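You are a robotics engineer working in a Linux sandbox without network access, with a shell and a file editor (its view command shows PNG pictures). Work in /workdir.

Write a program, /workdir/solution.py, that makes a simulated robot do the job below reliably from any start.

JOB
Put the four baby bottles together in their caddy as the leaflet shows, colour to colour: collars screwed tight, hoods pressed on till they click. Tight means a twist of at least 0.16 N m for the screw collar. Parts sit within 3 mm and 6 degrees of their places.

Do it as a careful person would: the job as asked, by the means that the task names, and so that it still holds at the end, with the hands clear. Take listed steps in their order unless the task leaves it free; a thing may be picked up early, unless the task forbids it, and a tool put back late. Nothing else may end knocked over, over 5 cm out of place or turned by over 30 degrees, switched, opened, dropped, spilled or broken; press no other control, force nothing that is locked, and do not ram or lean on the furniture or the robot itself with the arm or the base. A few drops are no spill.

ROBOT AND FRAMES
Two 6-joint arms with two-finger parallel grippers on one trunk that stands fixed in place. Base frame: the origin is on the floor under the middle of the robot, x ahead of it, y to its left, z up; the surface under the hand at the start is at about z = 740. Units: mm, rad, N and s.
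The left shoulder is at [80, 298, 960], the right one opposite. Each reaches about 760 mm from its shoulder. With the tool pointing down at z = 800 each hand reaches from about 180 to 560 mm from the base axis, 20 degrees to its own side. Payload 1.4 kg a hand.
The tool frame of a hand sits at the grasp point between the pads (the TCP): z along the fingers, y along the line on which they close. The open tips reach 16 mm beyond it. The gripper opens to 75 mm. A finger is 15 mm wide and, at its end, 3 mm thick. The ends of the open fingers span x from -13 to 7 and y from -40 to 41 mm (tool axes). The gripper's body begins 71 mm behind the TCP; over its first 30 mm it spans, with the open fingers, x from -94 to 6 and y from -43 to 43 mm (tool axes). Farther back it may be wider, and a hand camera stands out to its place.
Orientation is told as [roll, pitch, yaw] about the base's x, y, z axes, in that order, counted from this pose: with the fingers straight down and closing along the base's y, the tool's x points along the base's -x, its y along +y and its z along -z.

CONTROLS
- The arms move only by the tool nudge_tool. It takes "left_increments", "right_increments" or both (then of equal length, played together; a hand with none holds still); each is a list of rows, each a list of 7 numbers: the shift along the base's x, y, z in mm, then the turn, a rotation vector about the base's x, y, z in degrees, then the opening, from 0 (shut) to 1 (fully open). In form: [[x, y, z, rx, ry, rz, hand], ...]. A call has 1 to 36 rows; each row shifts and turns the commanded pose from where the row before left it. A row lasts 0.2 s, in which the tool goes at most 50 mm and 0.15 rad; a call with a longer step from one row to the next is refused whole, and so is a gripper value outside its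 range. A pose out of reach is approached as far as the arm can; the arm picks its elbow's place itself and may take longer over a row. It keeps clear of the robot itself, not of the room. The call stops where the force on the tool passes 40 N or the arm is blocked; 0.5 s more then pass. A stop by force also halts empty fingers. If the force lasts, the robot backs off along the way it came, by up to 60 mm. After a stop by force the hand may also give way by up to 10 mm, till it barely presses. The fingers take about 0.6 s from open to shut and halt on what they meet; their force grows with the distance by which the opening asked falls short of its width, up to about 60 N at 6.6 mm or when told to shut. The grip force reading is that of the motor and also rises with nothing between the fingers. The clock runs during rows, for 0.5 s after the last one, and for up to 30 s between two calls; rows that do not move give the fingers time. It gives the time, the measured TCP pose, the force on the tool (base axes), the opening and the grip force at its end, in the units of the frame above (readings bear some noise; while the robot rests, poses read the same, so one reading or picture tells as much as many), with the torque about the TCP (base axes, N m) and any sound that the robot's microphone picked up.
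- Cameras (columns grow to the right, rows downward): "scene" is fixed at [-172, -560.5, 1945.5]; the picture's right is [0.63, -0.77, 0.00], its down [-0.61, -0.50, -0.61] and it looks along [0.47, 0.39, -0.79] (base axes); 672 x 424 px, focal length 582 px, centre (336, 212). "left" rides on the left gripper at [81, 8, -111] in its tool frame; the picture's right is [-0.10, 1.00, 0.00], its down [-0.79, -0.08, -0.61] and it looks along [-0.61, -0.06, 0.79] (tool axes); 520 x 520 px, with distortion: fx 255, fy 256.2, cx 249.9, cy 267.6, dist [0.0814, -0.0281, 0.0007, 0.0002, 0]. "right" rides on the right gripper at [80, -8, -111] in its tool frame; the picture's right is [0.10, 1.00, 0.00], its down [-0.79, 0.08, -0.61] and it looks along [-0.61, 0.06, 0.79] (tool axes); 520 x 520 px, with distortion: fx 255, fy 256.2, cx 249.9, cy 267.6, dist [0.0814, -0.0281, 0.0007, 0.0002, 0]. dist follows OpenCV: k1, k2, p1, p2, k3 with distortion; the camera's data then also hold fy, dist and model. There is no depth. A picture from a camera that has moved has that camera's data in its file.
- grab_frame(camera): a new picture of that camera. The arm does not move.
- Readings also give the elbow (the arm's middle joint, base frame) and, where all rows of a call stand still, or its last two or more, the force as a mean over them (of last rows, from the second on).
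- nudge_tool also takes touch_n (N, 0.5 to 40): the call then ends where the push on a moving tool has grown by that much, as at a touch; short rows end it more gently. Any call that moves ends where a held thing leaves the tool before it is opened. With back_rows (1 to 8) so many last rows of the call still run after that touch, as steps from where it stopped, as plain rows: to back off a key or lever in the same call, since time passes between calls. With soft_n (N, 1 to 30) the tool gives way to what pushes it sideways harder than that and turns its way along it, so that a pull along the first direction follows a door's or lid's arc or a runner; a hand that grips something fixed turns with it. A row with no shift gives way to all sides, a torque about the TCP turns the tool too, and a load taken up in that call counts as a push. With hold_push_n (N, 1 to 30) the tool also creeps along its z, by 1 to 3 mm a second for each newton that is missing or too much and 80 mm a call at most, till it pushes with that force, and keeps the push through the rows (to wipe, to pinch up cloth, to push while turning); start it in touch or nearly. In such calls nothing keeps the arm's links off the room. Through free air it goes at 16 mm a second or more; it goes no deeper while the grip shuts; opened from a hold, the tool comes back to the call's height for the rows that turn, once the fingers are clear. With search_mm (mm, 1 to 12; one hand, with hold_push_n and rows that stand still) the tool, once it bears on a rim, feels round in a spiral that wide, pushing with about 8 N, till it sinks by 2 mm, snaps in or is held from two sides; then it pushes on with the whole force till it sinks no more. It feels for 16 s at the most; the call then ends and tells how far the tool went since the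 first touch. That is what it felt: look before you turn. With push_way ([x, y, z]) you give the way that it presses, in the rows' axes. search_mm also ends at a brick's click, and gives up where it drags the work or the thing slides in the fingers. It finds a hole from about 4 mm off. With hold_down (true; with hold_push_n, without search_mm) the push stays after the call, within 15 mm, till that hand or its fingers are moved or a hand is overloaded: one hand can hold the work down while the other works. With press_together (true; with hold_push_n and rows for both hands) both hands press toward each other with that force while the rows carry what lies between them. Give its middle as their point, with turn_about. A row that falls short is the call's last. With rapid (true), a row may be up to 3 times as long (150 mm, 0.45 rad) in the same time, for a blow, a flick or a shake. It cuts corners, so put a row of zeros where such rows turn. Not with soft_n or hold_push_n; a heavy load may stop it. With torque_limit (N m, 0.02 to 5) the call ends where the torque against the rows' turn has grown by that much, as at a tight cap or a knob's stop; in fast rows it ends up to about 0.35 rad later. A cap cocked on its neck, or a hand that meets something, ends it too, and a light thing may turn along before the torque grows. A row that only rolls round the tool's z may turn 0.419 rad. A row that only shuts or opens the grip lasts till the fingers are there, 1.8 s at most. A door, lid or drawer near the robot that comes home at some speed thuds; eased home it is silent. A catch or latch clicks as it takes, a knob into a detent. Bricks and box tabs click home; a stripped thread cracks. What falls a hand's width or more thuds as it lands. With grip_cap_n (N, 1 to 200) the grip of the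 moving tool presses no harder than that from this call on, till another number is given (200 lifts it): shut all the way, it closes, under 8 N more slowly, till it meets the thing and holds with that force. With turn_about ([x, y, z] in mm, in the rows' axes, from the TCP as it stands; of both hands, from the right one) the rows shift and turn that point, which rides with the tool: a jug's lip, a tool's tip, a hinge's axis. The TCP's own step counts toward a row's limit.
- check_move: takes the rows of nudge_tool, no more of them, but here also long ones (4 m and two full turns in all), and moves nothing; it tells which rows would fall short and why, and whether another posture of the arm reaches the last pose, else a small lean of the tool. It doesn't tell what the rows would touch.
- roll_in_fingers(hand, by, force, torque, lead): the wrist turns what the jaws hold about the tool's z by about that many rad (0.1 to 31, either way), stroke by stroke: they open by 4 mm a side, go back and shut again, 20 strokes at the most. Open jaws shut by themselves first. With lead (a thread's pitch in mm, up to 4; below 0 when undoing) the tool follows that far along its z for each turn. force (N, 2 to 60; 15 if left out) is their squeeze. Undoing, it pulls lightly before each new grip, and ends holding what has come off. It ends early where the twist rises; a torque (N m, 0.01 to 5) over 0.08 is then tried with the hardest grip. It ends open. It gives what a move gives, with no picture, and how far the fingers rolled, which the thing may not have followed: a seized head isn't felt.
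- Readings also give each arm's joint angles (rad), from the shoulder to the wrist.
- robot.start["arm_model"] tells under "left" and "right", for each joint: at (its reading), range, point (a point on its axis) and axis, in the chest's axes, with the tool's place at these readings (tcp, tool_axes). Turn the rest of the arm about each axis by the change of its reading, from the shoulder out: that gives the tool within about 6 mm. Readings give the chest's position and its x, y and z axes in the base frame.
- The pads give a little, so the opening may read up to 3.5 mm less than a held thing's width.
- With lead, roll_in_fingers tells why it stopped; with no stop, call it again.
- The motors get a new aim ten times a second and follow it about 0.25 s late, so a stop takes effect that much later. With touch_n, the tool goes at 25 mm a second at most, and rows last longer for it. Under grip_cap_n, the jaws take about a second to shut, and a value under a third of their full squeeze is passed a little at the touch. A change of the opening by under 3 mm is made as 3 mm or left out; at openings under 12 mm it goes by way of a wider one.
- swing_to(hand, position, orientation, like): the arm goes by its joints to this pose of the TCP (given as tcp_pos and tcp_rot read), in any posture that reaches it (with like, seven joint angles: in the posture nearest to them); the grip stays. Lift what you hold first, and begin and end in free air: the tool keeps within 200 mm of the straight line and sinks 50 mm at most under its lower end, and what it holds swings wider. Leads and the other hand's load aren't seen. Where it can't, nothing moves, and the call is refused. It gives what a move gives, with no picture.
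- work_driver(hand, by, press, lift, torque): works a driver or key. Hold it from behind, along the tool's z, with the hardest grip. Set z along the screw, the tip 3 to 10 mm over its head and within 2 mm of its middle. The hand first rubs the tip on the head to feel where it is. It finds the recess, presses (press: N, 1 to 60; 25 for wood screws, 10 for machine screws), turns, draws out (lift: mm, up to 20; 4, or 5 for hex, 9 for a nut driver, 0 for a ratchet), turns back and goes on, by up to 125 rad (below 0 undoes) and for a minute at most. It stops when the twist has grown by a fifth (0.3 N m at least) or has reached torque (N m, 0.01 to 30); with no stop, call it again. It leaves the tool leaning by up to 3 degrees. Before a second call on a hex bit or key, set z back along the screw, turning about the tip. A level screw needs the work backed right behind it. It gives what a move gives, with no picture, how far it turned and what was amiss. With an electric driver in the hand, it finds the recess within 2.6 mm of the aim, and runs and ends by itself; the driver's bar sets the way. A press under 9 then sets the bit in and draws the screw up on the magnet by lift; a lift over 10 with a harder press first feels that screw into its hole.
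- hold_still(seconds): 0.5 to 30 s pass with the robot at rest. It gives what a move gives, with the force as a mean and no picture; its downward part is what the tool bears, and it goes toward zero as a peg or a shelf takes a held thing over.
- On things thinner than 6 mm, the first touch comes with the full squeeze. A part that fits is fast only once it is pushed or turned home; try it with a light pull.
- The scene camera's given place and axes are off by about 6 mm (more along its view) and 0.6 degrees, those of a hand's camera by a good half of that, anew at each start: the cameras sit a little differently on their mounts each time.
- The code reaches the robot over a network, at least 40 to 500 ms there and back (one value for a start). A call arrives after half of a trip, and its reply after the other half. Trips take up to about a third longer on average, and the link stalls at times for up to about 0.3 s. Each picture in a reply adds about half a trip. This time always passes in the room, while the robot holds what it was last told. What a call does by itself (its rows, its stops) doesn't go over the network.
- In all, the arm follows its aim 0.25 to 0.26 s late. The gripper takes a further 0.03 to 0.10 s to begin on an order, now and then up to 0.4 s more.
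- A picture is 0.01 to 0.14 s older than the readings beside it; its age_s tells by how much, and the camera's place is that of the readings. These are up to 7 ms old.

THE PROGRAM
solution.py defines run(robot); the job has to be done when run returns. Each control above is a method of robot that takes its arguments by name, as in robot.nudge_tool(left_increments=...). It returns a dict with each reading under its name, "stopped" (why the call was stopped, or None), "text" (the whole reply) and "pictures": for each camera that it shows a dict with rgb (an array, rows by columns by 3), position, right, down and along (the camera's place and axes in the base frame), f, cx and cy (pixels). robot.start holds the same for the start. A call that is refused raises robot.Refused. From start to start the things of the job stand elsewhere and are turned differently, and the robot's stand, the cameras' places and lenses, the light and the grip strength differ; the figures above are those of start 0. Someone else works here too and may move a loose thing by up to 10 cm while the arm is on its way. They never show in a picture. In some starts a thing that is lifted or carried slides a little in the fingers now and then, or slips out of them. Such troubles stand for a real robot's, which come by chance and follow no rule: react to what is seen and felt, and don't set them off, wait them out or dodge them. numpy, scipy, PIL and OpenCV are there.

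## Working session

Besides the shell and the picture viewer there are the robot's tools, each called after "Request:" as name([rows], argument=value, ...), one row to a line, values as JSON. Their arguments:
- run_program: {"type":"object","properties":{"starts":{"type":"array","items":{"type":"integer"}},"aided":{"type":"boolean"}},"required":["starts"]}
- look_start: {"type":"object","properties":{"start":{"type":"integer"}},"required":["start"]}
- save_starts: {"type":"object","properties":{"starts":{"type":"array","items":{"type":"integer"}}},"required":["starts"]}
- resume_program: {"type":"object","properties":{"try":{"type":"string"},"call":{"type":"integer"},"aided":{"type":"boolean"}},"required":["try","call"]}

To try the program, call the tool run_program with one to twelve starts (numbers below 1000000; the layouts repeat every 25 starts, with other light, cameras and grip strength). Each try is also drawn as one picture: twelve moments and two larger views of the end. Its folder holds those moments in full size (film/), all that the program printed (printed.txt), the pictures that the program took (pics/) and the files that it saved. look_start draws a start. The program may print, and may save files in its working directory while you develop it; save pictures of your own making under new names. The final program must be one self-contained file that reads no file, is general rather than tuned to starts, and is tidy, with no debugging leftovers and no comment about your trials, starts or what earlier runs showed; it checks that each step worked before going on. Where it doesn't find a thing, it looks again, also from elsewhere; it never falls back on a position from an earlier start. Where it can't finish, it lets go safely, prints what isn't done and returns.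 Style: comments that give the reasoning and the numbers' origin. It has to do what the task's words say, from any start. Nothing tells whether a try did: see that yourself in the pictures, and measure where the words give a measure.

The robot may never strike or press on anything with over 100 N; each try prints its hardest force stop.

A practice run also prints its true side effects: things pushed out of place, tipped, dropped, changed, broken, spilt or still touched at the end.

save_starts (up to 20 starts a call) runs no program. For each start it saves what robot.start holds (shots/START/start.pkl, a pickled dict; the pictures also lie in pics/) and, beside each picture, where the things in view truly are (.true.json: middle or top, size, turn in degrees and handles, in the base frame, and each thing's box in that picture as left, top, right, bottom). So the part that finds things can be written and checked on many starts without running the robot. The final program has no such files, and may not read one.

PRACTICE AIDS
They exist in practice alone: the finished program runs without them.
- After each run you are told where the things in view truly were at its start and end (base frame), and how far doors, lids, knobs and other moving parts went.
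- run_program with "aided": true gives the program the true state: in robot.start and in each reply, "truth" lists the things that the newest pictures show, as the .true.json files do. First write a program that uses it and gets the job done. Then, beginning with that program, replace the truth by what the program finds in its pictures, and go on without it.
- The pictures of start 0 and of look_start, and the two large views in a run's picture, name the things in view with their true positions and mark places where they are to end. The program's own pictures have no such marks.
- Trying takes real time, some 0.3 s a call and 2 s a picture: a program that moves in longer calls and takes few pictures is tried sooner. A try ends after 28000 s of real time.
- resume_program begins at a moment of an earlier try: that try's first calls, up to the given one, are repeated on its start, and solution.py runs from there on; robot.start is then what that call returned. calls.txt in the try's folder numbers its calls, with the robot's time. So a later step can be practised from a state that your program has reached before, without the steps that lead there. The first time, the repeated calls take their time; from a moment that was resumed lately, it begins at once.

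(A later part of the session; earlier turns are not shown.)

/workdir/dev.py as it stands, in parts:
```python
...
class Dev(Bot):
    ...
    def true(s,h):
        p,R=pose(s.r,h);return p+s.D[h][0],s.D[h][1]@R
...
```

View /workdir/tmp/a.png

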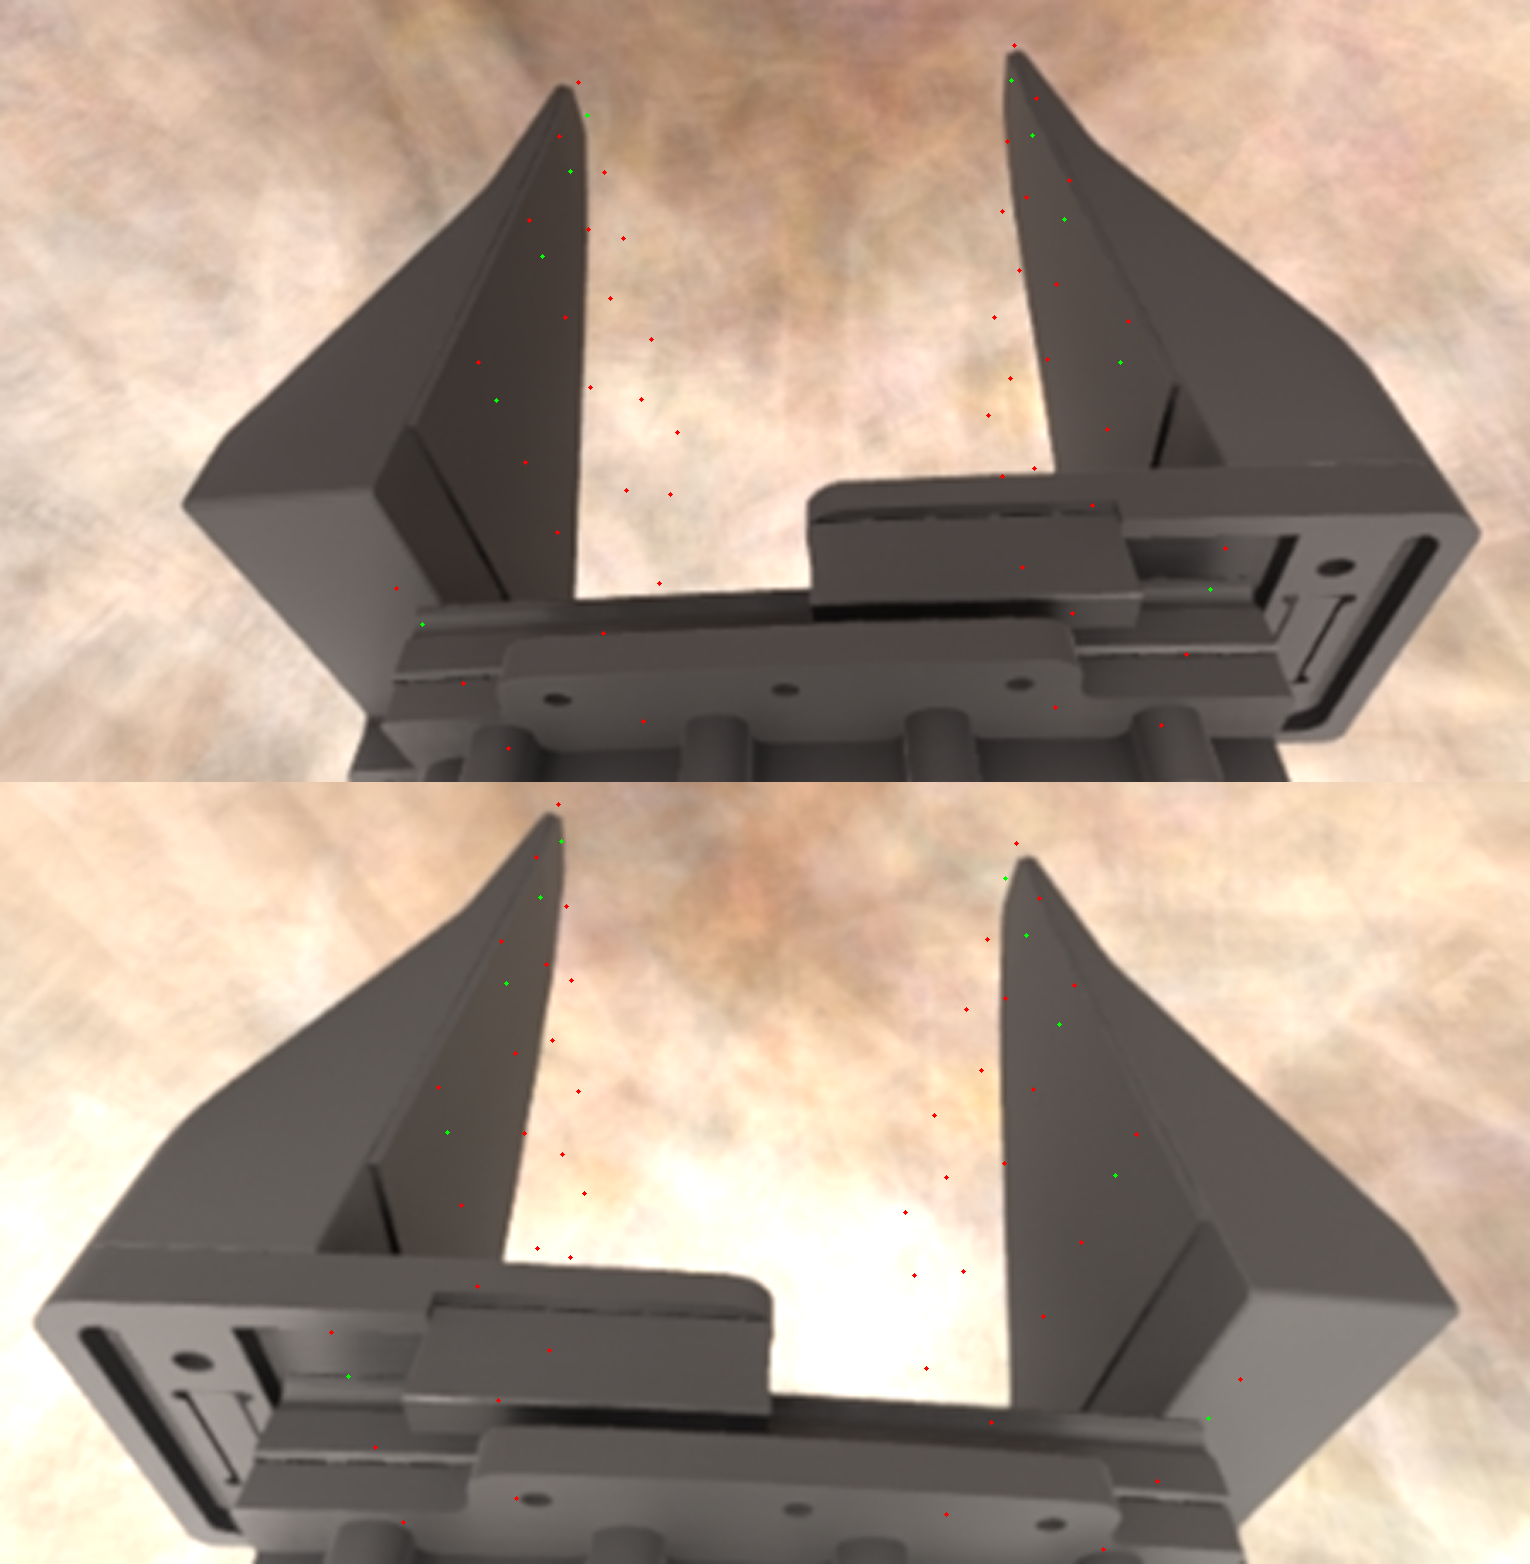

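```bash
cd /workdir && ls && cat kin.py && cat dev.py
```

```text
__pycache__
dev.py
e1.py
kin.py
last.sh
pics
prof.pkl
runs
shots
solution.py
start0
tmp
vis.py
import numpy as np
from scipy.spatial.transform import Rotation as Ro
np.set_printoptions(precision=3,suppress=True,linewidth=170)
R0=np.diag([-1.,1,-1])
def rx(a): c,s=np.cos(a),np.sin(a); return np.array([[1,0,0],[0,c,-s],[0,s,c]])
def ry(a): c,s=np.cos(a),np.sin(a); return np.array([[c,0,s],[0,1,0],[-s,0,c]])
def rz(a): c,s=np.cos(a),np.sin(a); return np.array([[c,-s,0],[s,c,0],[0,0,1]])
SG={'left':1,'right':-1}
L2=np.hypot(245,60);A2=np.arctan2(60,245)
LO=np.array([-2.583,-1.536,0.035,-1.536,0.035,-2.059]);HI=np.array([3.019,2.059,3.054,1.536,3.107,2.059])
def q6(r,side): return np.delete(np.array(r[side+'_joint angles']),2)
def fk(side,q):
    s=SG[side]
    R=rz(-s*q[0]);p=np.array([60,300*s,960.])+R@[20,0,0]
    R=R@ry(q[1]);p=p+R@[0,0,264]
    R=R@ry(q[2]-np.pi/2);p=p+R@[245,0,60]
    R=R@ry(q[3]-np.pi/2);p=p+R@[0,0,-74]
    R=R@rx(s*(q[4]-np.pi/2))@rz(s*q[5]);p=p+R@[-44,0,-166.3]
    return p,R@R0
def ik(side,p,R):
    s=SG[side]
    W=p-R@[44,0,166.3]-[60,300*s,960]
    psi=np.arctan2(W[1],W[0])
    M=rz(-psi)@R@R0
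    b=np.arcsin(-M[1,2]);a=np.arctan2(M[0,2],M[2,2]);c=np.arctan2(M[1,0],M[1,1])
    r=np.hypot(W[0],W[1])-20+74*np.sin(a);h=W[2]+74*np.cos(a)
    d=np.hypot(r,h)
    if d>264+L2-1e-6 or d<30: return None
    q1=np.arctan2(r,h)-np.arccos((264**2+d*d-L2**2)/(2*264*d))
    q2=np.pi-np.arccos((264**2+L2**2-d*d)/(2*264*L2))+A2
    return np.array([-s*psi,q1,q2,a-q1-q2+np.pi,s*b+np.pi/2,s*c])
def ok(side,p,R,m=0.03):
    q=ik(side,p,R)
    return q is not None and (q>LO+m).all() and (q<HI-m).all()
def pose(r,side):
    return np.array(r[side+'_tcp_pos']),Ro.from_euler('xyz',r[side+'_tcp_rot']).as_matrix()@R0
def ori(az,tilt,roll=0):
    "fingers leaning outward by tilt along azimuth az (deg)"
    return rz(np.radians(az))@ry(-np.radians(tilt))@rz(np.radians(roll))@R0
def rv(R): return Ro.from_matrix(R).as_rotvec()
def rot(v): return Ro.from_rotvec(v).as_matrix()
class Bot:
    def __init__(s,robot):
        s.robot=robot;s.r=robot.start;s.log=[]
        s.cmd={h:pose(s.r,h) for h in SG};s.open={h:1. for h in SG}
    def rows(s,h,p,R,op=None,v=35,w=.12,still=0):
        p0,R0_=s.cmd[h];d=np.array(p)-p0;a=rv(R@R0_.T)
        n=int(max(1,np.ceil(np.linalg.norm(d)/v),np.ceil(np.linalg.norm(a)/w)))
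        if op is not None:s.open[h]=op
        s.cmd[h]=(np.array(p,float),R)
        return [list(map(float,np.r_[d/n,np.degrees(a)/n,s.open[h]]))]*n+[[0,0,0,0,0,0,s.open[h]]]*still
    def go(s,h,p,R,op=None,v=35,w=.12,still=0,**k):
        rows=s.rows(h,p,R,op,v,w,still)
        for i in range(0,len(rows),36):
            s.r=s.robot.nudge_tool(**{h+'_increments':rows[i:i+36]},**k)
        s.show(h);return s.r
    def show(s,h,tag=''):
        p,R=pose(s.r,h);r=s.r
        print(tag,h[0],'t',r['clock'],'cmd',s.cmd[h][0].round(1),'err',(p-s.cmd[h][0]).round(1),np.degrees(rv(R@s.cmd[h][1].T)).round(1),'F',r[h+'_force'],r[h+'_moment'],'w',r[h+'_grip_width'],r[h+'_gripper_force'],r['stopped'] or '',list(r.get('pictures',{})))
    def pic(s,h,tag=''):
        g=s.robot.grab_frame(camera=h)
        s.log.append(dict(tag=tag,cam=h,pic=g['pictures'][h],r={k:v for k,v in s.r.items() if k!='pictures'},g={k:v for k,v in g.items() if k!='pictures'}))
        return g
    def save(s,name='log.pkl'):
        import pickle;pickle.dump(s.log,open(name,'wb'))
import sys;sys.path.insert(0,'/workdir/tmp')
from cal1 import *
NAMES={'bottle':'baby bottle','vent':'vent tube','teat':'teat','collar':'screw collar','hood':'bottle hood','caddy':'bottle caddy'}
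class Dev(Bot):
    def __init__(s,robot):
        Bot.__init__(s,robot);s.D={h:(np.zeros(3),np.eye(3)) for h in SG};s.truth=robot.start.get('truth');s.goal={};s.t0=None
        for h in SG: s.open[h]=min(1.,s.r[h+'_grip_width']/75) if s.r[h+'_gripper_force']<3 else 0.
    def th(s,k,i=0): return [t for t in s.truth if t['name']==NAMES[k]][i]
    def pos(s,k,i=0): return np.array(s.th(k,i)['centre'],float)
    def cup(s,k):
        t=s.th('caddy');y=np.radians(t['yaw']);return np.r_[np.array(t['centre'][:2])+(k-1.5)*82*np.array([np.cos(y),np.sin(y)]),740]
    def tell(s,*items):
        g=s.robot.grab_frame(camera='scene');s.truth=g['truth']
        for k,i in items: t=s.th(k,i);print('    ',k,i,t['centre'],t['yaw'],t['tilt'])
    def loc(s,h):
        g=s.pic(h);s.truth=g['truth'];v=View(g['pictures'][h])
        O=[o for o,t in zip(objs(s.truth),[t for t in s.truth for _ in range(4 if 'caddy' in t['name'] else 0 if 'vent' in t['name'] and t['tilt']!=78 else 1)]) if t['centre'][2] in(756,790,760,749,764,753)]
        p,R=pose(s.r,h);dp,dR=s.D[h]
        if h in s.goal and s.goal[h]: v.R=dR@v.R0;v.C=p+dp+dR@(v.C0-p)
        else: coarse(v,O)
        s.goal[h]=1
        M,res,n=fitcam(v,O,(8,6,4,3,2,2));dR=v.R@v.R0.T
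        if n>150:s.D[h]=(v.C+dR@(p-v.C0)-p,dR)
        print('   loc',n,round(res,2),s.D[h][0].round(1),np.degrees(rv(dR)).round(1));return v
    def true(s,h):
        p,R=pose(s.r,h);return p+s.D[h][0],s.D[h][1]@R
    def to(s,h,p,R,op=None,fine=0,**k):
        p=np.array(p,float)-s.D[h][0];R=s.D[h][1].T@R
        if not ok(h,p,R,0):print('UNREACH',p,ik(h,p,R))
        s.go(h,p,R,op,**k)
        for i in range(fine):
            e=p-pose(s.r,h)[0]
            if np.linalg.norm(e)<.8:break
            s.go(h,s.cmd[h][0]+e*.8,R)
        s.snd()
    def snd(s):
        for l in s.r['text'].split('\n'):
            if not l.startswith(('left_','right_','clock','chest','left joints','right joints')):print('   >>',l[:300])
    def rel(s,h,d,turn=(0,0,0),op=None,**k):
        s.go(h,s.cmd[h][0]+d,rot(np.radians(turn))@s.cmd[h][1],op,**k);s.snd()
        if s.r['stopped']: s.cmd[h]=pose(s.r,h)
def azim(h,p): return np.degrees(np.arctan2(p[1]-300*SG[h],p[0]-60))
```

```bash
cd /workdir && cat vis.py && cat tmp/cal1.py && cat tmp/cal4.py && cat solution.py && cat last.sh
```

```text
import cv2
from kin import *
COL=['teal','pink','yellow','purple']
BANDS={'teal':(160,194,.35,1,.10),'pink':(325,357,.22,.7,.2),'yellow':(41,60,.56,1,.15),'purple':(250,295,.25,1,.12),'blue':(200,226,.33,1,.15),'tan':(32.5,42,.33,.62,.3)}
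PROF={
 'cup':[(0,4),(30,4),(32,32),(0,32)],
 'bottle':[(0,0),(25,0),(27,2),(27,50),(0,50)],
 'hood':[(0,0),(27.5,0),(27.2,10),(25.8,22),(23,35),(18,48),(0,48)],
 'collar':[(0,0),(27.5,0),(27.5,11),(24.5,12),(24,18),(0,18)],
 'teat':[(0,0),(20.3,0),(20.3,2.5),(16,3),(16,10),(14.5,16),(11,22),(6,26),(5.3,30),(5.8,34),(4.5,38),(2,39.8),(0,40)],
 'vent':[(0,0),(3.5,0),(5,3),(5,68),(16,68.2),(17.5,76),(20.3,76.2),(20.3,78),(12,78.2),(12,88),(0,88)]}
PROF={k:np.array(v,float) for k,v in PROF.items()}
HOLE={'cup':np.array([(29.,32),(27.5,4)]),'collar':np.array([(17.,18),(17,16)]),'bottle':np.array([(27.,50)])}
import os,pickle
if os.path.exists('/workdir/prof.pkl'): PROF,HOLE=pickle.load(open('/workdir/prof.pkl','rb'))
class View:
    def __init__(s,pic):
        im=pic['rgb'].astype(np.float32)
        g=im[425:515,170:340].reshape(-1,3).mean(0)
        s.im=im*(g.mean()/g)
        hsv=cv2.cvtColor(cv2.GaussianBlur(s.im,(0,0),.7)/255,cv2.COLOR_RGB2HSV);H,S,V=cv2.split(hsv)
        s.mask={}
        for k,(a,b,c,d,v) in BANDS.items():
            m=((H>a)&(H<b)&(S>c)&(S<=d)&(V>v)).astype(np.uint8)
            s.mask[k]=cv2.morphologyEx(m,cv2.MORPH_OPEN,np.ones((3,3),np.uint8))
        s.soft={k:cv2.GaussianBlur(m.astype(np.float32),(0,0),.8) for k,m in s.mask.items()}
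        s.f=np.array([pic['f'],pic['fy']]);s.c=np.array([pic['cx'],pic['cy']]);s.d=np.array(pic['dist'])
        s.K=np.array([[s.f[0],0,s.c[0]],[0,s.f[1],s.c[1]],[0,0,1]])
        s.C=np.array(pic['position'],float);s.R=Ro.from_matrix(np.array([pic['right'],pic['down'],pic['along']]).T).as_matrix()
        s.C0,s.R0=s.C.copy(),s.R.copy()
    def project(s,X):
        P=(X-s.C)@s.R;z=np.maximum(P[...,2],1e-3);x=P[...,0]/z;y=P[...,1]/z;r=np.minimum(x*x+y*y,2.6)
        k1,k2,p1,p2,_=s.d;g=1+k1*r+k2*r*r
        return np.stack([x*g+2*p1*x*y+p2*(r+2*x*x),y*g+p1*(r+2*y*y)+2*p2*x*y],-1)*s.f+s.c
    def rays(s,px):
        u=cv2.undistortPointsIter(np.asarray(px,float).reshape(-1,1,2),s.K,s.d,None,None,(3,20,1e-6)).reshape(-1,2)
        u=np.c_[u,np.ones(len(u))];return unit(u)@s.R.T
def unit(v): return v/np.linalg.norm(v,axis=-1,keepdims=True)
def sample(im,px):
    px=px.astype(np.float32);return cv2.remap(im,px[...,0],px[...,1],cv2.INTER_LINEAR,borderMode=cv2.BORDER_REPLICATE)
def hits(prof,c,v):
    "which rays from c along v (object axes) meet the solid"
    r0,z0=prof[:-1].T;r1,z1=prof[1:].T;k=z1-z0>1e-6;r0,z0,r1,z1=r0[k],z0[k],r1[k],z1[k]
    vz=np.where(abs(v[:,2:])<1e-6,1e-6,v[:,2:]);ta=(z0-c[2])/vz;tb=(z1-c[2])/vz
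    lo,hi=np.minimum(ta,tb),np.maximum(ta,tb);sl=(r1-r0)/(z1-z0)
    ra=r0+sl*(c[2]-z0);rb=sl*vz
    A=(v[:,:2]**2).sum(1)[:,None]-rb**2;B=(v[:,:2]@c[:2])[:,None]-ra*rb;C=c[:2]@c[:2]-ra**2
    tm=np.clip(-B/np.where(abs(A)<1e-9,1e-9,A),lo,hi)
    return (np.minimum.reduce([A*t*t+2*B*t+C for t in(lo,hi,tm)])<0).any(1)
def outline(prof,c,step):
    "points, outward plane normals, profile parameter, of the silhouette seen from c (object axes)"
    D=np.hypot(c[0],c[1]);pc=np.arctan2(c[1],c[0]);PH=[];U=[];ed=[]
    for i in range(1,len(prof)-1):
        n=max(8,int(2*np.pi*prof[i,0]/step));PH.append(pc+(np.arange(n)+.5)*2*np.pi/n);U.append(np.full(n,float(i)));ed.append(np.zeros(n,bool))
    for i in range(1,len(prof)-2):
        (r,z),(dr,dz)=prof[i],prof[i+1]-prof[i]
        if dz<1e-6: continue
        k=(r*dz+(c[2]-z)*dr)/(D*dz+1e-9)
        if abs(k)<1:
            n=max(1,int(np.hypot(dr,dz)/step));u=i+(np.arange(n)+.5)/n
            for sg in(-1,1):PH.append(np.full(n,pc+sg*np.arccos(k)));U.append(u);ed.append(np.ones(n,bool))
    PH,U,ed=map(np.concatenate,(PH,U,ed));i=U.astype(int);d=prof[i+1]-prof[i];rzs=prof[i]+(U-i)[:,None]*d
    cs,sn=np.cos(PH),np.sin(PH);X=np.c_[rzs[:,0]*cs,rzs[:,0]*sn,rzs[:,1]]
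    T=np.where(ed[:,None],np.c_[d[:,0]*cs,d[:,0]*sn,d[:,1]],np.c_[-sn,cs,0*sn])
    N=unit(np.cross(T,X-c));N*=np.sign(N[:,0]*cs+N[:,1]*sn)[:,None]
    k=~hits(prof,c,X+.12*N-c)
    return X[k],N[k],U[k],PH[k]
def frame(a):
    a=unit(np.array(a,float));x=unit(np.cross([0,1,0] if abs(a[1])<.9 else [1,0,0],a));return np.c_[x,np.cross(a,x),a]
def edges(v,colour,X,N,reach):
    "signed distance (mm along N) from each outline point to the colour's border; nan where none"
    p=v.project(X);n=v.project(X+.2*N)-p;sc=np.linalg.norm(n,axis=1)/.2;n=unit(n)
    t=np.arange(-reach,reach+.1,.5);S=sample(v.soft[colour],p[:,None]+t[None,:,None]*n[:,None])
    cr=(S[:,:-1]>=.5)&(S[:,1:]<.5);cost=np.where(cr,abs(t[:-1]+.25),1e9);j=cost.argmin(1);ok=cr.any(1)
    t0=t[j]+.25
    w=np.arange(-2.5,2.6,.5)
    for it in range(2):
        q=p+t0[:,None]*n;S=sample(v.im,q[:,None]+w[None,:,None]*n[:,None])
        g=-np.diff(S,axis=1);dv=S[:,0]-S[:,-1];con=np.linalg.norm(dv,axis=1)
        g=np.maximum((g*dv[:,None]).sum(2),0)**2
        t0=t0+np.clip((g*(w[:-1]+.25)).sum(1)/(g.sum(1)+1e-9),-1.5,1.5)
    q=p+t0[:,None]*n
    ok&=(con>14)&(q.min(1)>3)&(q.max(1)<516)&((X-v.C)@v.R[:,2]>20)
    return np.where(ok,t0/sc,np.nan),sc,q,S[:,-1]

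def holes(circles,c,step):
    out=[]
    for i,(r,z) in enumerate(circles):
        n=int(2*np.pi*r/step);ph=np.arange(n)*2*np.pi/n;cs,sn=np.cos(ph),np.sin(ph)
        X=np.c_[r*cs,r*sn,z+0*cs];N=unit(np.cross(np.c_[-sn,cs,0*sn],X-c));N*=-np.sign(N[:,0]*cs+N[:,1]*sn)[:,None]
        k=np.full(n,c[2]>z+10)
        if len(circles)==1:k&=cs*c[0]+sn*c[1]>r*1.1
        for j,(r2,z2) in enumerate(circles):
            if j!=i:k&=np.linalg.norm((c+(X-c)*(z2-c[2])/(z-c[2]))[:,:2],axis=1)<r2
        out.append((X[k],N[k],np.full(k.sum(),100.+i),ph[k]))
    return [np.concatenate(a) for a in zip(*out)]
import sys;sys.path.insert(0,'/workdir')
from vis import *
import json
def objs(truth):
    out=[];cnt={}
    for t in truth:
        n=t['name'];i=cnt[n]=cnt.get(n,-1)+1;c=np.array(t['centre'],float);y=np.radians(t['yaw'])
        if n=='bottle caddy':
            for k in range(4):out.append(dict(kind='cup',col=COL[k],p=np.r_[c[:2]+(k-1.5)*SP*np.array([np.cos(y),np.sin(y)]),740],a=[0,0,1],k=k,dir=np.array([np.cos(y),np.sin(y),0])))
        elif n=='vent tube':
            if t['tilt']!=78: continue
            T=np.radians(78);a=np.array([np.sin(T)*np.sin(y),-np.sin(T)*np.cos(y),np.cos(T)]);out.append(dict(kind='vent',col='blue',p=c-44*a,a=a))
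        else:
            k={'baby bottle':'bottle','teat':'teat','screw collar':'collar','bottle hood':'hood'}[n]
            out.append(dict(kind=k,col='tan' if k=='teat' else COL[i],p=np.r_[c[:2],740],a=[0,0,1]))
    return out
SP=82.
def meas(v,o,reach):
    F=frame(o['a']);c=(v.C-o['p'])@F
    pp=v.project(o['p'][None])[0]
    if pp.min()<-60 or pp.max()>580 or (o['p']-v.C)@v.R[:,2]<30: return None
    X,N,U,PH=outline(PROF[o['kind']],c,max(1.5,np.linalg.norm(c)/255*2.5))
    if o['kind']=='bottle':k=U<len(PROF['bottle'])-2;X,N,U,PH=X[k],N[k],U[k],PH[k]
    if o['kind'] in HOLE:X,N,U,PH=[np.concatenate(a) for a in zip((X,N,U,PH),holes(HOLE[o['kind']],c,max(1.5,np.linalg.norm(c)/255*2.5)))]
    Xw=X@F.T+o['p'];Nw=N@F.T
    e,sc,q,oc=edges(v,o['col'],Xw,Nw,reach)
    k=np.isfinite(e)&(oc.max(1)-oc.min(1)+0.15*oc.max(1)>14)
    return dict(X=Xw[k],N=Nw[k],e=e[k],sc=sc[k],q=q[k],U=U[k],PH=PH[k],Nl=N[k],all=Xw,o=o)
def coarse(v,O):
    cen=np.array([o['p']+np.array(o['a'])*{'cup':18,'bottle':20,'hood':24,'collar':9,'teat':15,'vent':70}[o['kind']] for o in O])
    B={k:cv2.GaussianBlur(m.astype(np.float32),(0,0),8) for k,m in v.mask.items()}
    from scipy.optimize import minimize
    def cost(w):
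        v.R=rot(w)@v.R0;p=v.project(cen);k=(p.min(1)>0)&(p.max(1)<519)
        return -sum(B[o['col']][int(q[1]),int(q[0])] for o,q,kk in zip(O,p,k) if kk)
    g=np.radians(np.arange(-7,7.1,1));best=min(((cost(v.R0@[a,b,c]),(a,b,c)) for a in g for b in g for c in g[1::3]))
    v.R=rot(v.R0@best[1])@v.R0
def fitcam(v,O,sched=(12,12,8,6,4,3,2,2)):
    for reach in sched:
        M=[m for m in(meas(v,o,reach) for o in O) if m]
        X,N,e,sc=(np.concatenate([m[k] for m in M]) for k in('X','N','e','sc'))
        J=-np.c_[N,np.cross(X-v.C,N)]*sc[:,None];r=e*sc;d=np.zeros(6)
        for it in range(4):
            w=1/(1+((r-J@d)/(reach/4))**2);H=J.T@(J*w[:,None])+np.diag([.01]*3+[10]*3);d=np.linalg.solve(H,J.T@(w*r))
        v.C=v.C+d[:3];v.R=rot(d[3:])@v.R
    v.H=H;return M,np.median(abs(r-J@d)),len(r)
def draw(v,M,f=2):
    im=cv2.resize(np.clip(v.im*1.2,0,255).astype(np.uint8)[:,:,::-1],None,fx=f,fy=f,interpolation=cv2.INTER_CUBIC)
    for m in M:
        for p in v.project(m['all']):cv2.circle(im,tuple(((p+.5)*f).astype(int)),1,(255,255,255),-1)
        for p in m['q']:cv2.circle(im,tuple(((p+.5)*f).astype(int)),1,(0,0,255),-1)
    return im
if __name__=='__main__':
    L=pickle.load(open('runs/004_start0/log.pkl','rb'));ims=[]
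    for i,l in enumerate(L):
        v=View(l['pic']);O=objs(l['g']['truth']);coarse(v,O);M,r,n=fitcam(v,O)
        p,R=pose(l['r'],l['cam']);dR=v.R@v.R0.T
        print(i,l['cam'],n,round(r,2),'cam',v.C-v.C0,'rot',np.degrees(rv(dR)),'tcp',v.C+dR@(p-v.C0)-p)
        ims.append(draw(v,M)[:700])
    cv2.imwrite('tmp/a.png',np.vstack([np.hstack([ims[2],ims[9]]),np.hstack([ims[5],ims[15]])]))
import sys;sys.path.insert(0,'/workdir')
from kin import *
import pickle
out=pickle.load(open('tmp/poses.pkl','rb'))
def axes(side,q):
    s=SG[side];A=[];P=[]
    p=np.array([60,300*s,960.]);A.append([0,0,-s]);P.append(p)
    R=rz(-s*q[0]);p=p+R@[20,0,0];A.append(R[:,1]);P.append(p)
    R=R@ry(q[1]);p=p+R@[0,0,264];A.append(R[:,1]);P.append(p)
    R=R@ry(q[2]-np.pi/2);p=p+R@[245,0,60];A.append(R[:,1]);P.append(p)
    R=R@ry(q[3]-np.pi/2);p=p+R@[0,0,-74];A.append(s*R[:,0]);P.append(p)
    R=R@rx(s*(q[4]-np.pi/2));A.append(s*R[:,2]);P.append(p)
    return np.array(A,float),np.array(P)
def feats(d,prev,mode):
    h=d['h'];q=q6(d['r'],h);A,P=axes(h,q);C=d['C0'];p,R=pose(d['r'],h)
    J=np.vstack([np.cross(A,C-P).T,A.T])
    F=[J*.01]
    F.append(np.vstack([np.c_[R*3,np.cross(R.T,C-p).T*.04],np.c_[np.zeros((3,3)),R*.04]]))
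    g=p+R@[-44,0,-110];tau=np.array([A[i]@np.cross(g-P[i],[0,0,-1]) for i in range(6)])
    if 'g' in mode: F.append((J*tau/300*.01)[:,1:5])
    if 'b' in mode: F.append(np.vstack([np.c_[np.eye(3)*2,np.cross(np.eye(3),C-P[0]).T*.005],np.c_[np.zeros((3,3)),np.eye(3)*.005]]))
    if 's' in mode: F.append(J*np.sign(q-prev)*.005)
    if 't' in mode: F.append((J*np.tanh(tau/15)*.005)[:,3:])
    if 'q' in mode: F.append(J*(q-[0,.5,1.5,1,1.57,0])*.01)
    return np.hstack(F),J
if __name__=='__main__':
  for st,D in out.items():
    for h in SG:
        E=[d for d in D if d['h']==h];prev=[q6(E[0]['r'],h)]+[q6(d['r'],h) for d in E[:-1]]
        K=[(d,p) for d,p in zip(E,prev) if d['n']>250 and d['res']<.4]
        for mode in('','g','gb','gs','gt','gq','gbstq'):
            FS=[feats(d,p,mode) for d,p in K];y=[np.r_[d['C']-d['C0'],rv(d['R']@d['R0'].T)] for d,_ in K]
            W=[np.linalg.inv(np.linalg.inv(d['H'])*4+np.diag([.3]*3+[1e-6]*3)+f[1]@f[1].T*.002**2) for (d,_),f in zip(K,FS)]
            w=np.ones(len(K))
            for it in range(4):
                H=np.eye(FS[0][0].shape[1])+sum(k*f[0].T@a@f[0] for f,a,k in zip(FS,W,w));x=np.linalg.solve(H,sum(k*f[0].T@a@b for f,a,b,k in zip(FS,W,y,w)))
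                r=np.array([b-f[0]@x for f,b in zip(FS,y)]);chi=np.array([a@b@a for a,b in zip(r,W)]);w=1/(1+chi/20)
            t=np.array([a[:3]+np.cross(a[3:],pose(d['r'],h)[0]-d['C0']) for a,(d,_) in zip(r,K)])
            print(st,h[0],len(K),mode.ljust(5),'chi',np.median(chi).round(1),'tcp',(1.48*np.median(abs(t),0)).round(2),'rot',np.degrees(1.48*np.median(abs(r[:,3:]),0)).round(2), x[12:].round(1) if mode in('gs','gt') else x[:12].round(1) if mode=='g' else '')
import sys;sys.path.insert(0,'/workdir')
from dev import *
def run(robot):
    b=Dev(robot);rng=np.random.default_rng(1)
    b.go('right',[300,-450,1000],ori(-30,10))
    for h in SG:
        s=SG[h];n=0
        b.go(h,[380,300*s,1000],ori(0,10))
        while n<36:
            az=rng.uniform(-45,15)*s;r=rng.uniform(220,560);p=np.array([60+r*np.cos(np.radians(az)),300*s+r*np.sin(np.radians(az)),rng.uniform(890,980)])
            R=rz(np.radians(az))@ry(-np.radians(rng.uniform(-10,50)))@rx(np.radians(rng.normal(0,18)))@rz(np.radians(rng.uniform(-95,95)))@R0
            C=p+R@[81,0,-111]
            if not ok(h,p,R,.1) or C[2]<890 or C[0]<200: continue
            p0,Ra=b.cmd[h];a=rv(R@Ra.T)
            if not all(ok(h,p0+(p-p0)*t,rot(a*t)@Ra,.03) for t in np.linspace(0.1,1,8)):continue
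            b.go(h,p,R,v=45,w=.145);b.pic(h,'big');n+=1
            if n%3==0:
                for k in range(2):
                    b.go(h,p+rng.normal(0,8,3)*[1,1,1]+[0,0,8],R);b.pic(h,'small')
        b.go(h,[330,400*s,1000],ori(20*s,10))
    b.save()
    if abs(b.pos('caddy')[0]-560)>2: return
    h='left';b.goal={};b.go(h,[450,250,930],ori(-10,10));b.loc(h)
    c=b.cup(1);R=ori(0,25)
    b.to(h,[c[0],c[1],880],R);b.loc(h);b.to(h,[c[0],c[1],810],R,fine=1);b.loc(h);b.tell(('caddy',0));c=b.cup(1)
    b.to(h,[c[0],c[1],810],R,fine=1);b.to(h,[c[0],c[1],766],R,fine=1);b.loc(h)
    b.rel(h,[0,0,0],op=0.);b.tell(('caddy',0))
    for i in range(3): b.rel(h,[0,0,15],v=5);b.tell(('caddy',0))
    b.pic(h)
    b.rel(h,[0,-60,0],v=8);b.tell(('caddy',0))
    b.rel(h,[0,0,-45],v=5);b.tell(('caddy',0))
    b.rel(h,[0,-40,0],v=8);b.tell(('caddy',0))
    b.rel(h,[0,0,0],op=1.);b.rel(h,[0,0,150]);b.pic(h)
#!/bin/bash
d=$(ls -d /workdir/runs/* | tail -1); cat $d/printed.txt | cut -c1-${2:-200} | tail -n ${1:-1000}
```

View /workdir/start0/pics/000_scene.png

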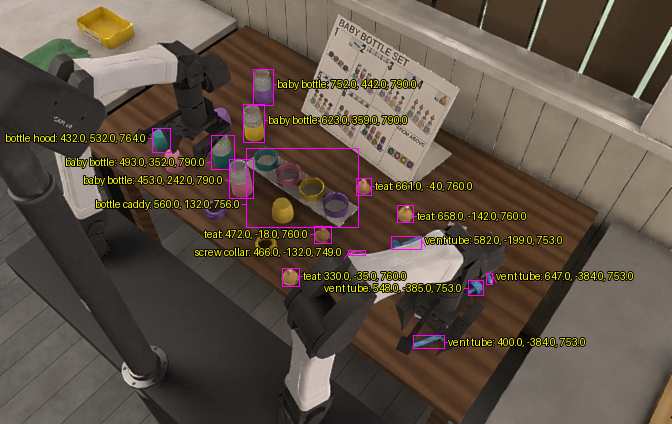

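```bash
cd /workdir && ls runs tmp && python3 -c "
import pickle,json,glob
for n in range(25):
    f=glob.glob(f'shots/{n}/pics/*scene*.true.json')
    t=json.load(open(f[0]))
    if isinstance(t,dict): t=t.get('things',t)
    if n==0: print(t[:2] if isinstance(t,list) else t.keys())
    print(n,' '.join(f\"{x['name'].split()[-1][:3]}({x['centre'][0]:.0f},{x['centre'][1]:.0f})\" for x in t))
"
```

```text
runs:
002_start1
004_start0
005_start0
006_start0
007_start0
007_start12
007_start21

tmp:
__pycache__
a.png
b.png
c.png
cal1.py
cal2.py
cal3.py
cal4.py
cal5.py
col.py
fing.py
lay.png
leaf.png
mont.py
poses.pkl
scenes0.png
scenes12.png
scenes18.png
scenes6.png
[{'name': 'bottle caddy', 'centre': [560.0, 132.0, 756.0], 'size': [335.0, 80.0, 32.0], 'yaw': -91.0, 'tilt': 0, 'foot_top_z': [740.0, 772.0], 'box': [246, 148, 358, 227]}, {'name': 'baby bottle', 'centre': [493.0, 352.0, 790.0], 'size': [54.0, 54.0, 100.0], 'yaw': -177.0, 'tilt': 0, 'foot_top_z': [740.0, 840.0], 'box': [211, 135, 234, 169]}]
0 cad(560,132) bot(493,352) tub(548,-385) tea(330,-35) bot(453,242) tub(647,-384) tea(472,-18) bot(623,359) tub(582,-199) tea(661,-4) bot(752,442) tub(400,-384) tea(658,-142) col(385,-123) hoo(432,532) col(466,-132)
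1 cad(546,72) bot(448,56) tub(573,-410) tea(759,-341) bot(389,439) tub(423,-374) tea(445,-34) bot(686,243) tub(497,-397) tea(670,-3) bot(512,466) tub(369,-297) tea(556,-146) col(359,-146) hoo(403,306) col(484,-197)
2 cad(538,81) bot(502,353) tub(407,-272) tea(323,-222) bot(392,130) tub(341,-107) tea(380,-454) bot(728,350) tub(472,-390) tea(755,-364) bot(346,386) tub(564,-297) tea(717,-213) col(295,-11) hoo(588,358) col(676,-293)
3 cad(544,-9) bot(568,275) tub(620,-391) tea(325,63) bot(394,461) tub(450,-454) tea(431,-231) bot(514,396) tub(530,-312) tea(546,-234) bot(424,24) tub(637,-298) tea(537,-481) col(299,-372) hoo(328,358) col(333,-189)
4 cad(532,60) bot(487,427) tub(480,-162) tea(328,-24) bot(377,152) tub(633,-272) tea(341,-410) bot(499,324) tub(584,-428) tea(614,157) bot(592,482) tub(658,-329) tea(403,-32) col(304,-215) hoo(387,265) col(507,-241)
5 cad(500,122) bot(670,311) tub(690,-328) tea(524,-95) bot(558,282) tub(382,-220) tea(519,-457) bot(693,437) tub(501,-291) tea(741,-215) bot(409,511) tub(356,-446) tea(483,-26) col(540,-180) hoo(520,411) col(611,-90)
6 cad(392,-91) bot(495,445) tub(580,-424) tea(377,-182) bot(450,71) tub(307,-516) tea(520,-304) bot(712,316) tub(315,-382) tea(551,36) bot(411,212) tub(405,-512) tea(537,-533) col(279,-307) hoo(566,278) col(395,-283)
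7 cad(532,10) bot(447,10) tub(278,-309) tea(618,103) bot(584,288) tub(681,-275) tea(569,-285) bot(650,419) tub(461,-83) tea(716,-359) bot(502,432) tub(457,-280) tea(397,-449) col(599,-503) hoo(486,275) col(316,-169)
8 cad(536,-75) bot(349,65) tub(442,-265) tea(436,38) bot(487,324) tub(520,-536) tea(533,-360) bot(538,154) tub(307,-362) tea(415,-63) bot(679,131) tub(242,-513) tea(649,-442) col(303,-205) hoo(237,118) col(444,-352)
9 cad(482,60) bot(376,113) tub(327,-59) tea(404,-169) bot(208,344) tub(327,-244) tea(457,-416) bot(344,320) tub(368,-16) tea(575,62) bot(609,427) tub(653,-230) tea(715,-243) col(239,-212) hoo(308,471) col(602,-324)
10 cad(612,-35) bot(459,403) tub(434,-370) tea(450,-33) bot(457,209) tub(555,-501) tea(487,-246) bot(378,235) tub(636,-483) tea(728,-379) bot(528,321) tub(365,-531) tea(450,-543) col(350,-334) hoo(613,302) col(455,-151)
11 cad(574,129) bot(412,385) tub(579,-98) tea(464,29) bot(455,234) tub(487,-250) tea(380,57) bot(526,406) tub(499,-369) tea(675,73) bot(653,550) tub(693,-302) tea(696,-135) col(380,-58) hoo(451,141) col(624,-201)
12 cad(482,-90) bot(360,-39) tub(544,-555) tea(272,-315) bot(355,74) tub(456,-559) tea(541,-379) bot(674,293) tub(341,-315) tea(398,-237) bot(402,231) tub(267,-540) tea(593,-269) col(253,-389) hoo(292,360) col(261,-33)
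13 cad(547,109) bot(733,399) tub(269,44) tea(381,239) bot(326,145) tub(592,-221) tea(473,-109) bot(505,577) tub(440,-362) tea(301,-366) bot(427,377) tub(611,-379) tea(664,-194) col(315,-236) hoo(550,433) col(400,-184)
14 cad(583,-7) bot(715,451) tub(729,-264) tea(609,-223) bot(497,272) tub(600,-318) tea(360,-283) bot(665,262) tub(434,-481) tea(540,-229) bot(355,71) tub(548,-451) tea(621,-460) col(464,-20) hoo(445,405) col(442,-294)
15 cad(532,10) bot(557,498) tub(419,-496) tea(493,-238) bot(559,333) tub(488,-497) tea(393,-123) bot(502,242) tub(597,-236) tea(619,-293) bot(806,329) tub(522,-342) tea(615,-155) col(305,-294) hoo(434,397) col(406,-219)
16 cad(532,-40) bot(633,161) tub(520,-525) tea(650,-373) bot(372,268) tub(430,-513) tea(490,-339) bot(408,158) tub(422,-338) tea(573,-311) bot(543,211) tub(615,-467) tea(766,-288) col(288,-367) hoo(285,99) col(414,-152)
17 cad(501,47) bot(643,516) tub(518,-271) tea(655,-177) bot(378,219) tub(415,-219) tea(392,132) bot(445,418) tub(613,-316) tea(424,-410) bot(444,548) tub(315,-164) tea(601,-16) col(301,-307) hoo(262,239) col(740,-180)
18 cad(520,75) bot(557,360) tub(368,-251) tea(442,-158) bot(404,267) tub(410,-237) tea(647,-244) bot(335,465) tub(691,-365) tea(625,-61) bot(459,439) tub(289,-330) tea(566,-264) col(377,61) hoo(412,181) col(573,-152)
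19 cad(476,-91) bot(519,135) tub(269,-513) tea(561,-35) bot(521,231) tub(371,-387) tea(638,-320) bot(305,93) tub(593,-495) tea(385,-107) bot(631,337) tub(569,-587) tea(640,-403) col(249,-389) hoo(426,159) col(473,-565)
20 cad(510,31) bot(275,57) tub(361,-182) tea(676,-353) bot(717,362) tub(358,-120) tea(688,-260) bot(451,332) tub(417,-480) tea(594,-201) bot(566,427) tub(341,-259) tea(505,-207) col(247,-228) hoo(429,435) col(281,-104)
21 cad(551,63) bot(529,304) tub(321,-34) tea(385,80) bot(417,287) tub(629,-339) tea(308,-195) bot(720,484) tub(545,-166) tea(698,-222) bot(353,514) tub(487,-258) tea(401,-170) col(466,-476) hoo(661,320) col(561,-410)
22 cad(628,-81) bot(568,260) tub(468,-411) tea(479,-561) bot(344,69) tub(685,-422) tea(547,-303) bot(457,236) tub(335,-258) tea(699,-514) bot(432,136) tub(366,-490) tea(368,-372) col(366,-171) hoo(635,182) col(422,-290)
23 cad(495,-60) bot(437,441) tub(385,-490) tea(570,-314) bot(332,184) tub(479,-332) tea(662,-380) bot(718,350) tub(353,-316) tea(521,-509) bot(455,180) tub(598,-434) tea(607,-126) col(279,-107) hoo(405,274) col(260,-441)
24 cad(582,60) bot(355,279) tub(308,-314) tea(608,-435) bot(452,168) tub(495,-325) tea(482,-76) bot(454,274) tub(705,-52) tea(679,122) bot(631,402) tub(674,-225) tea(402,-34) col(492,-483) hoo(741,433) col(546,-163)
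```

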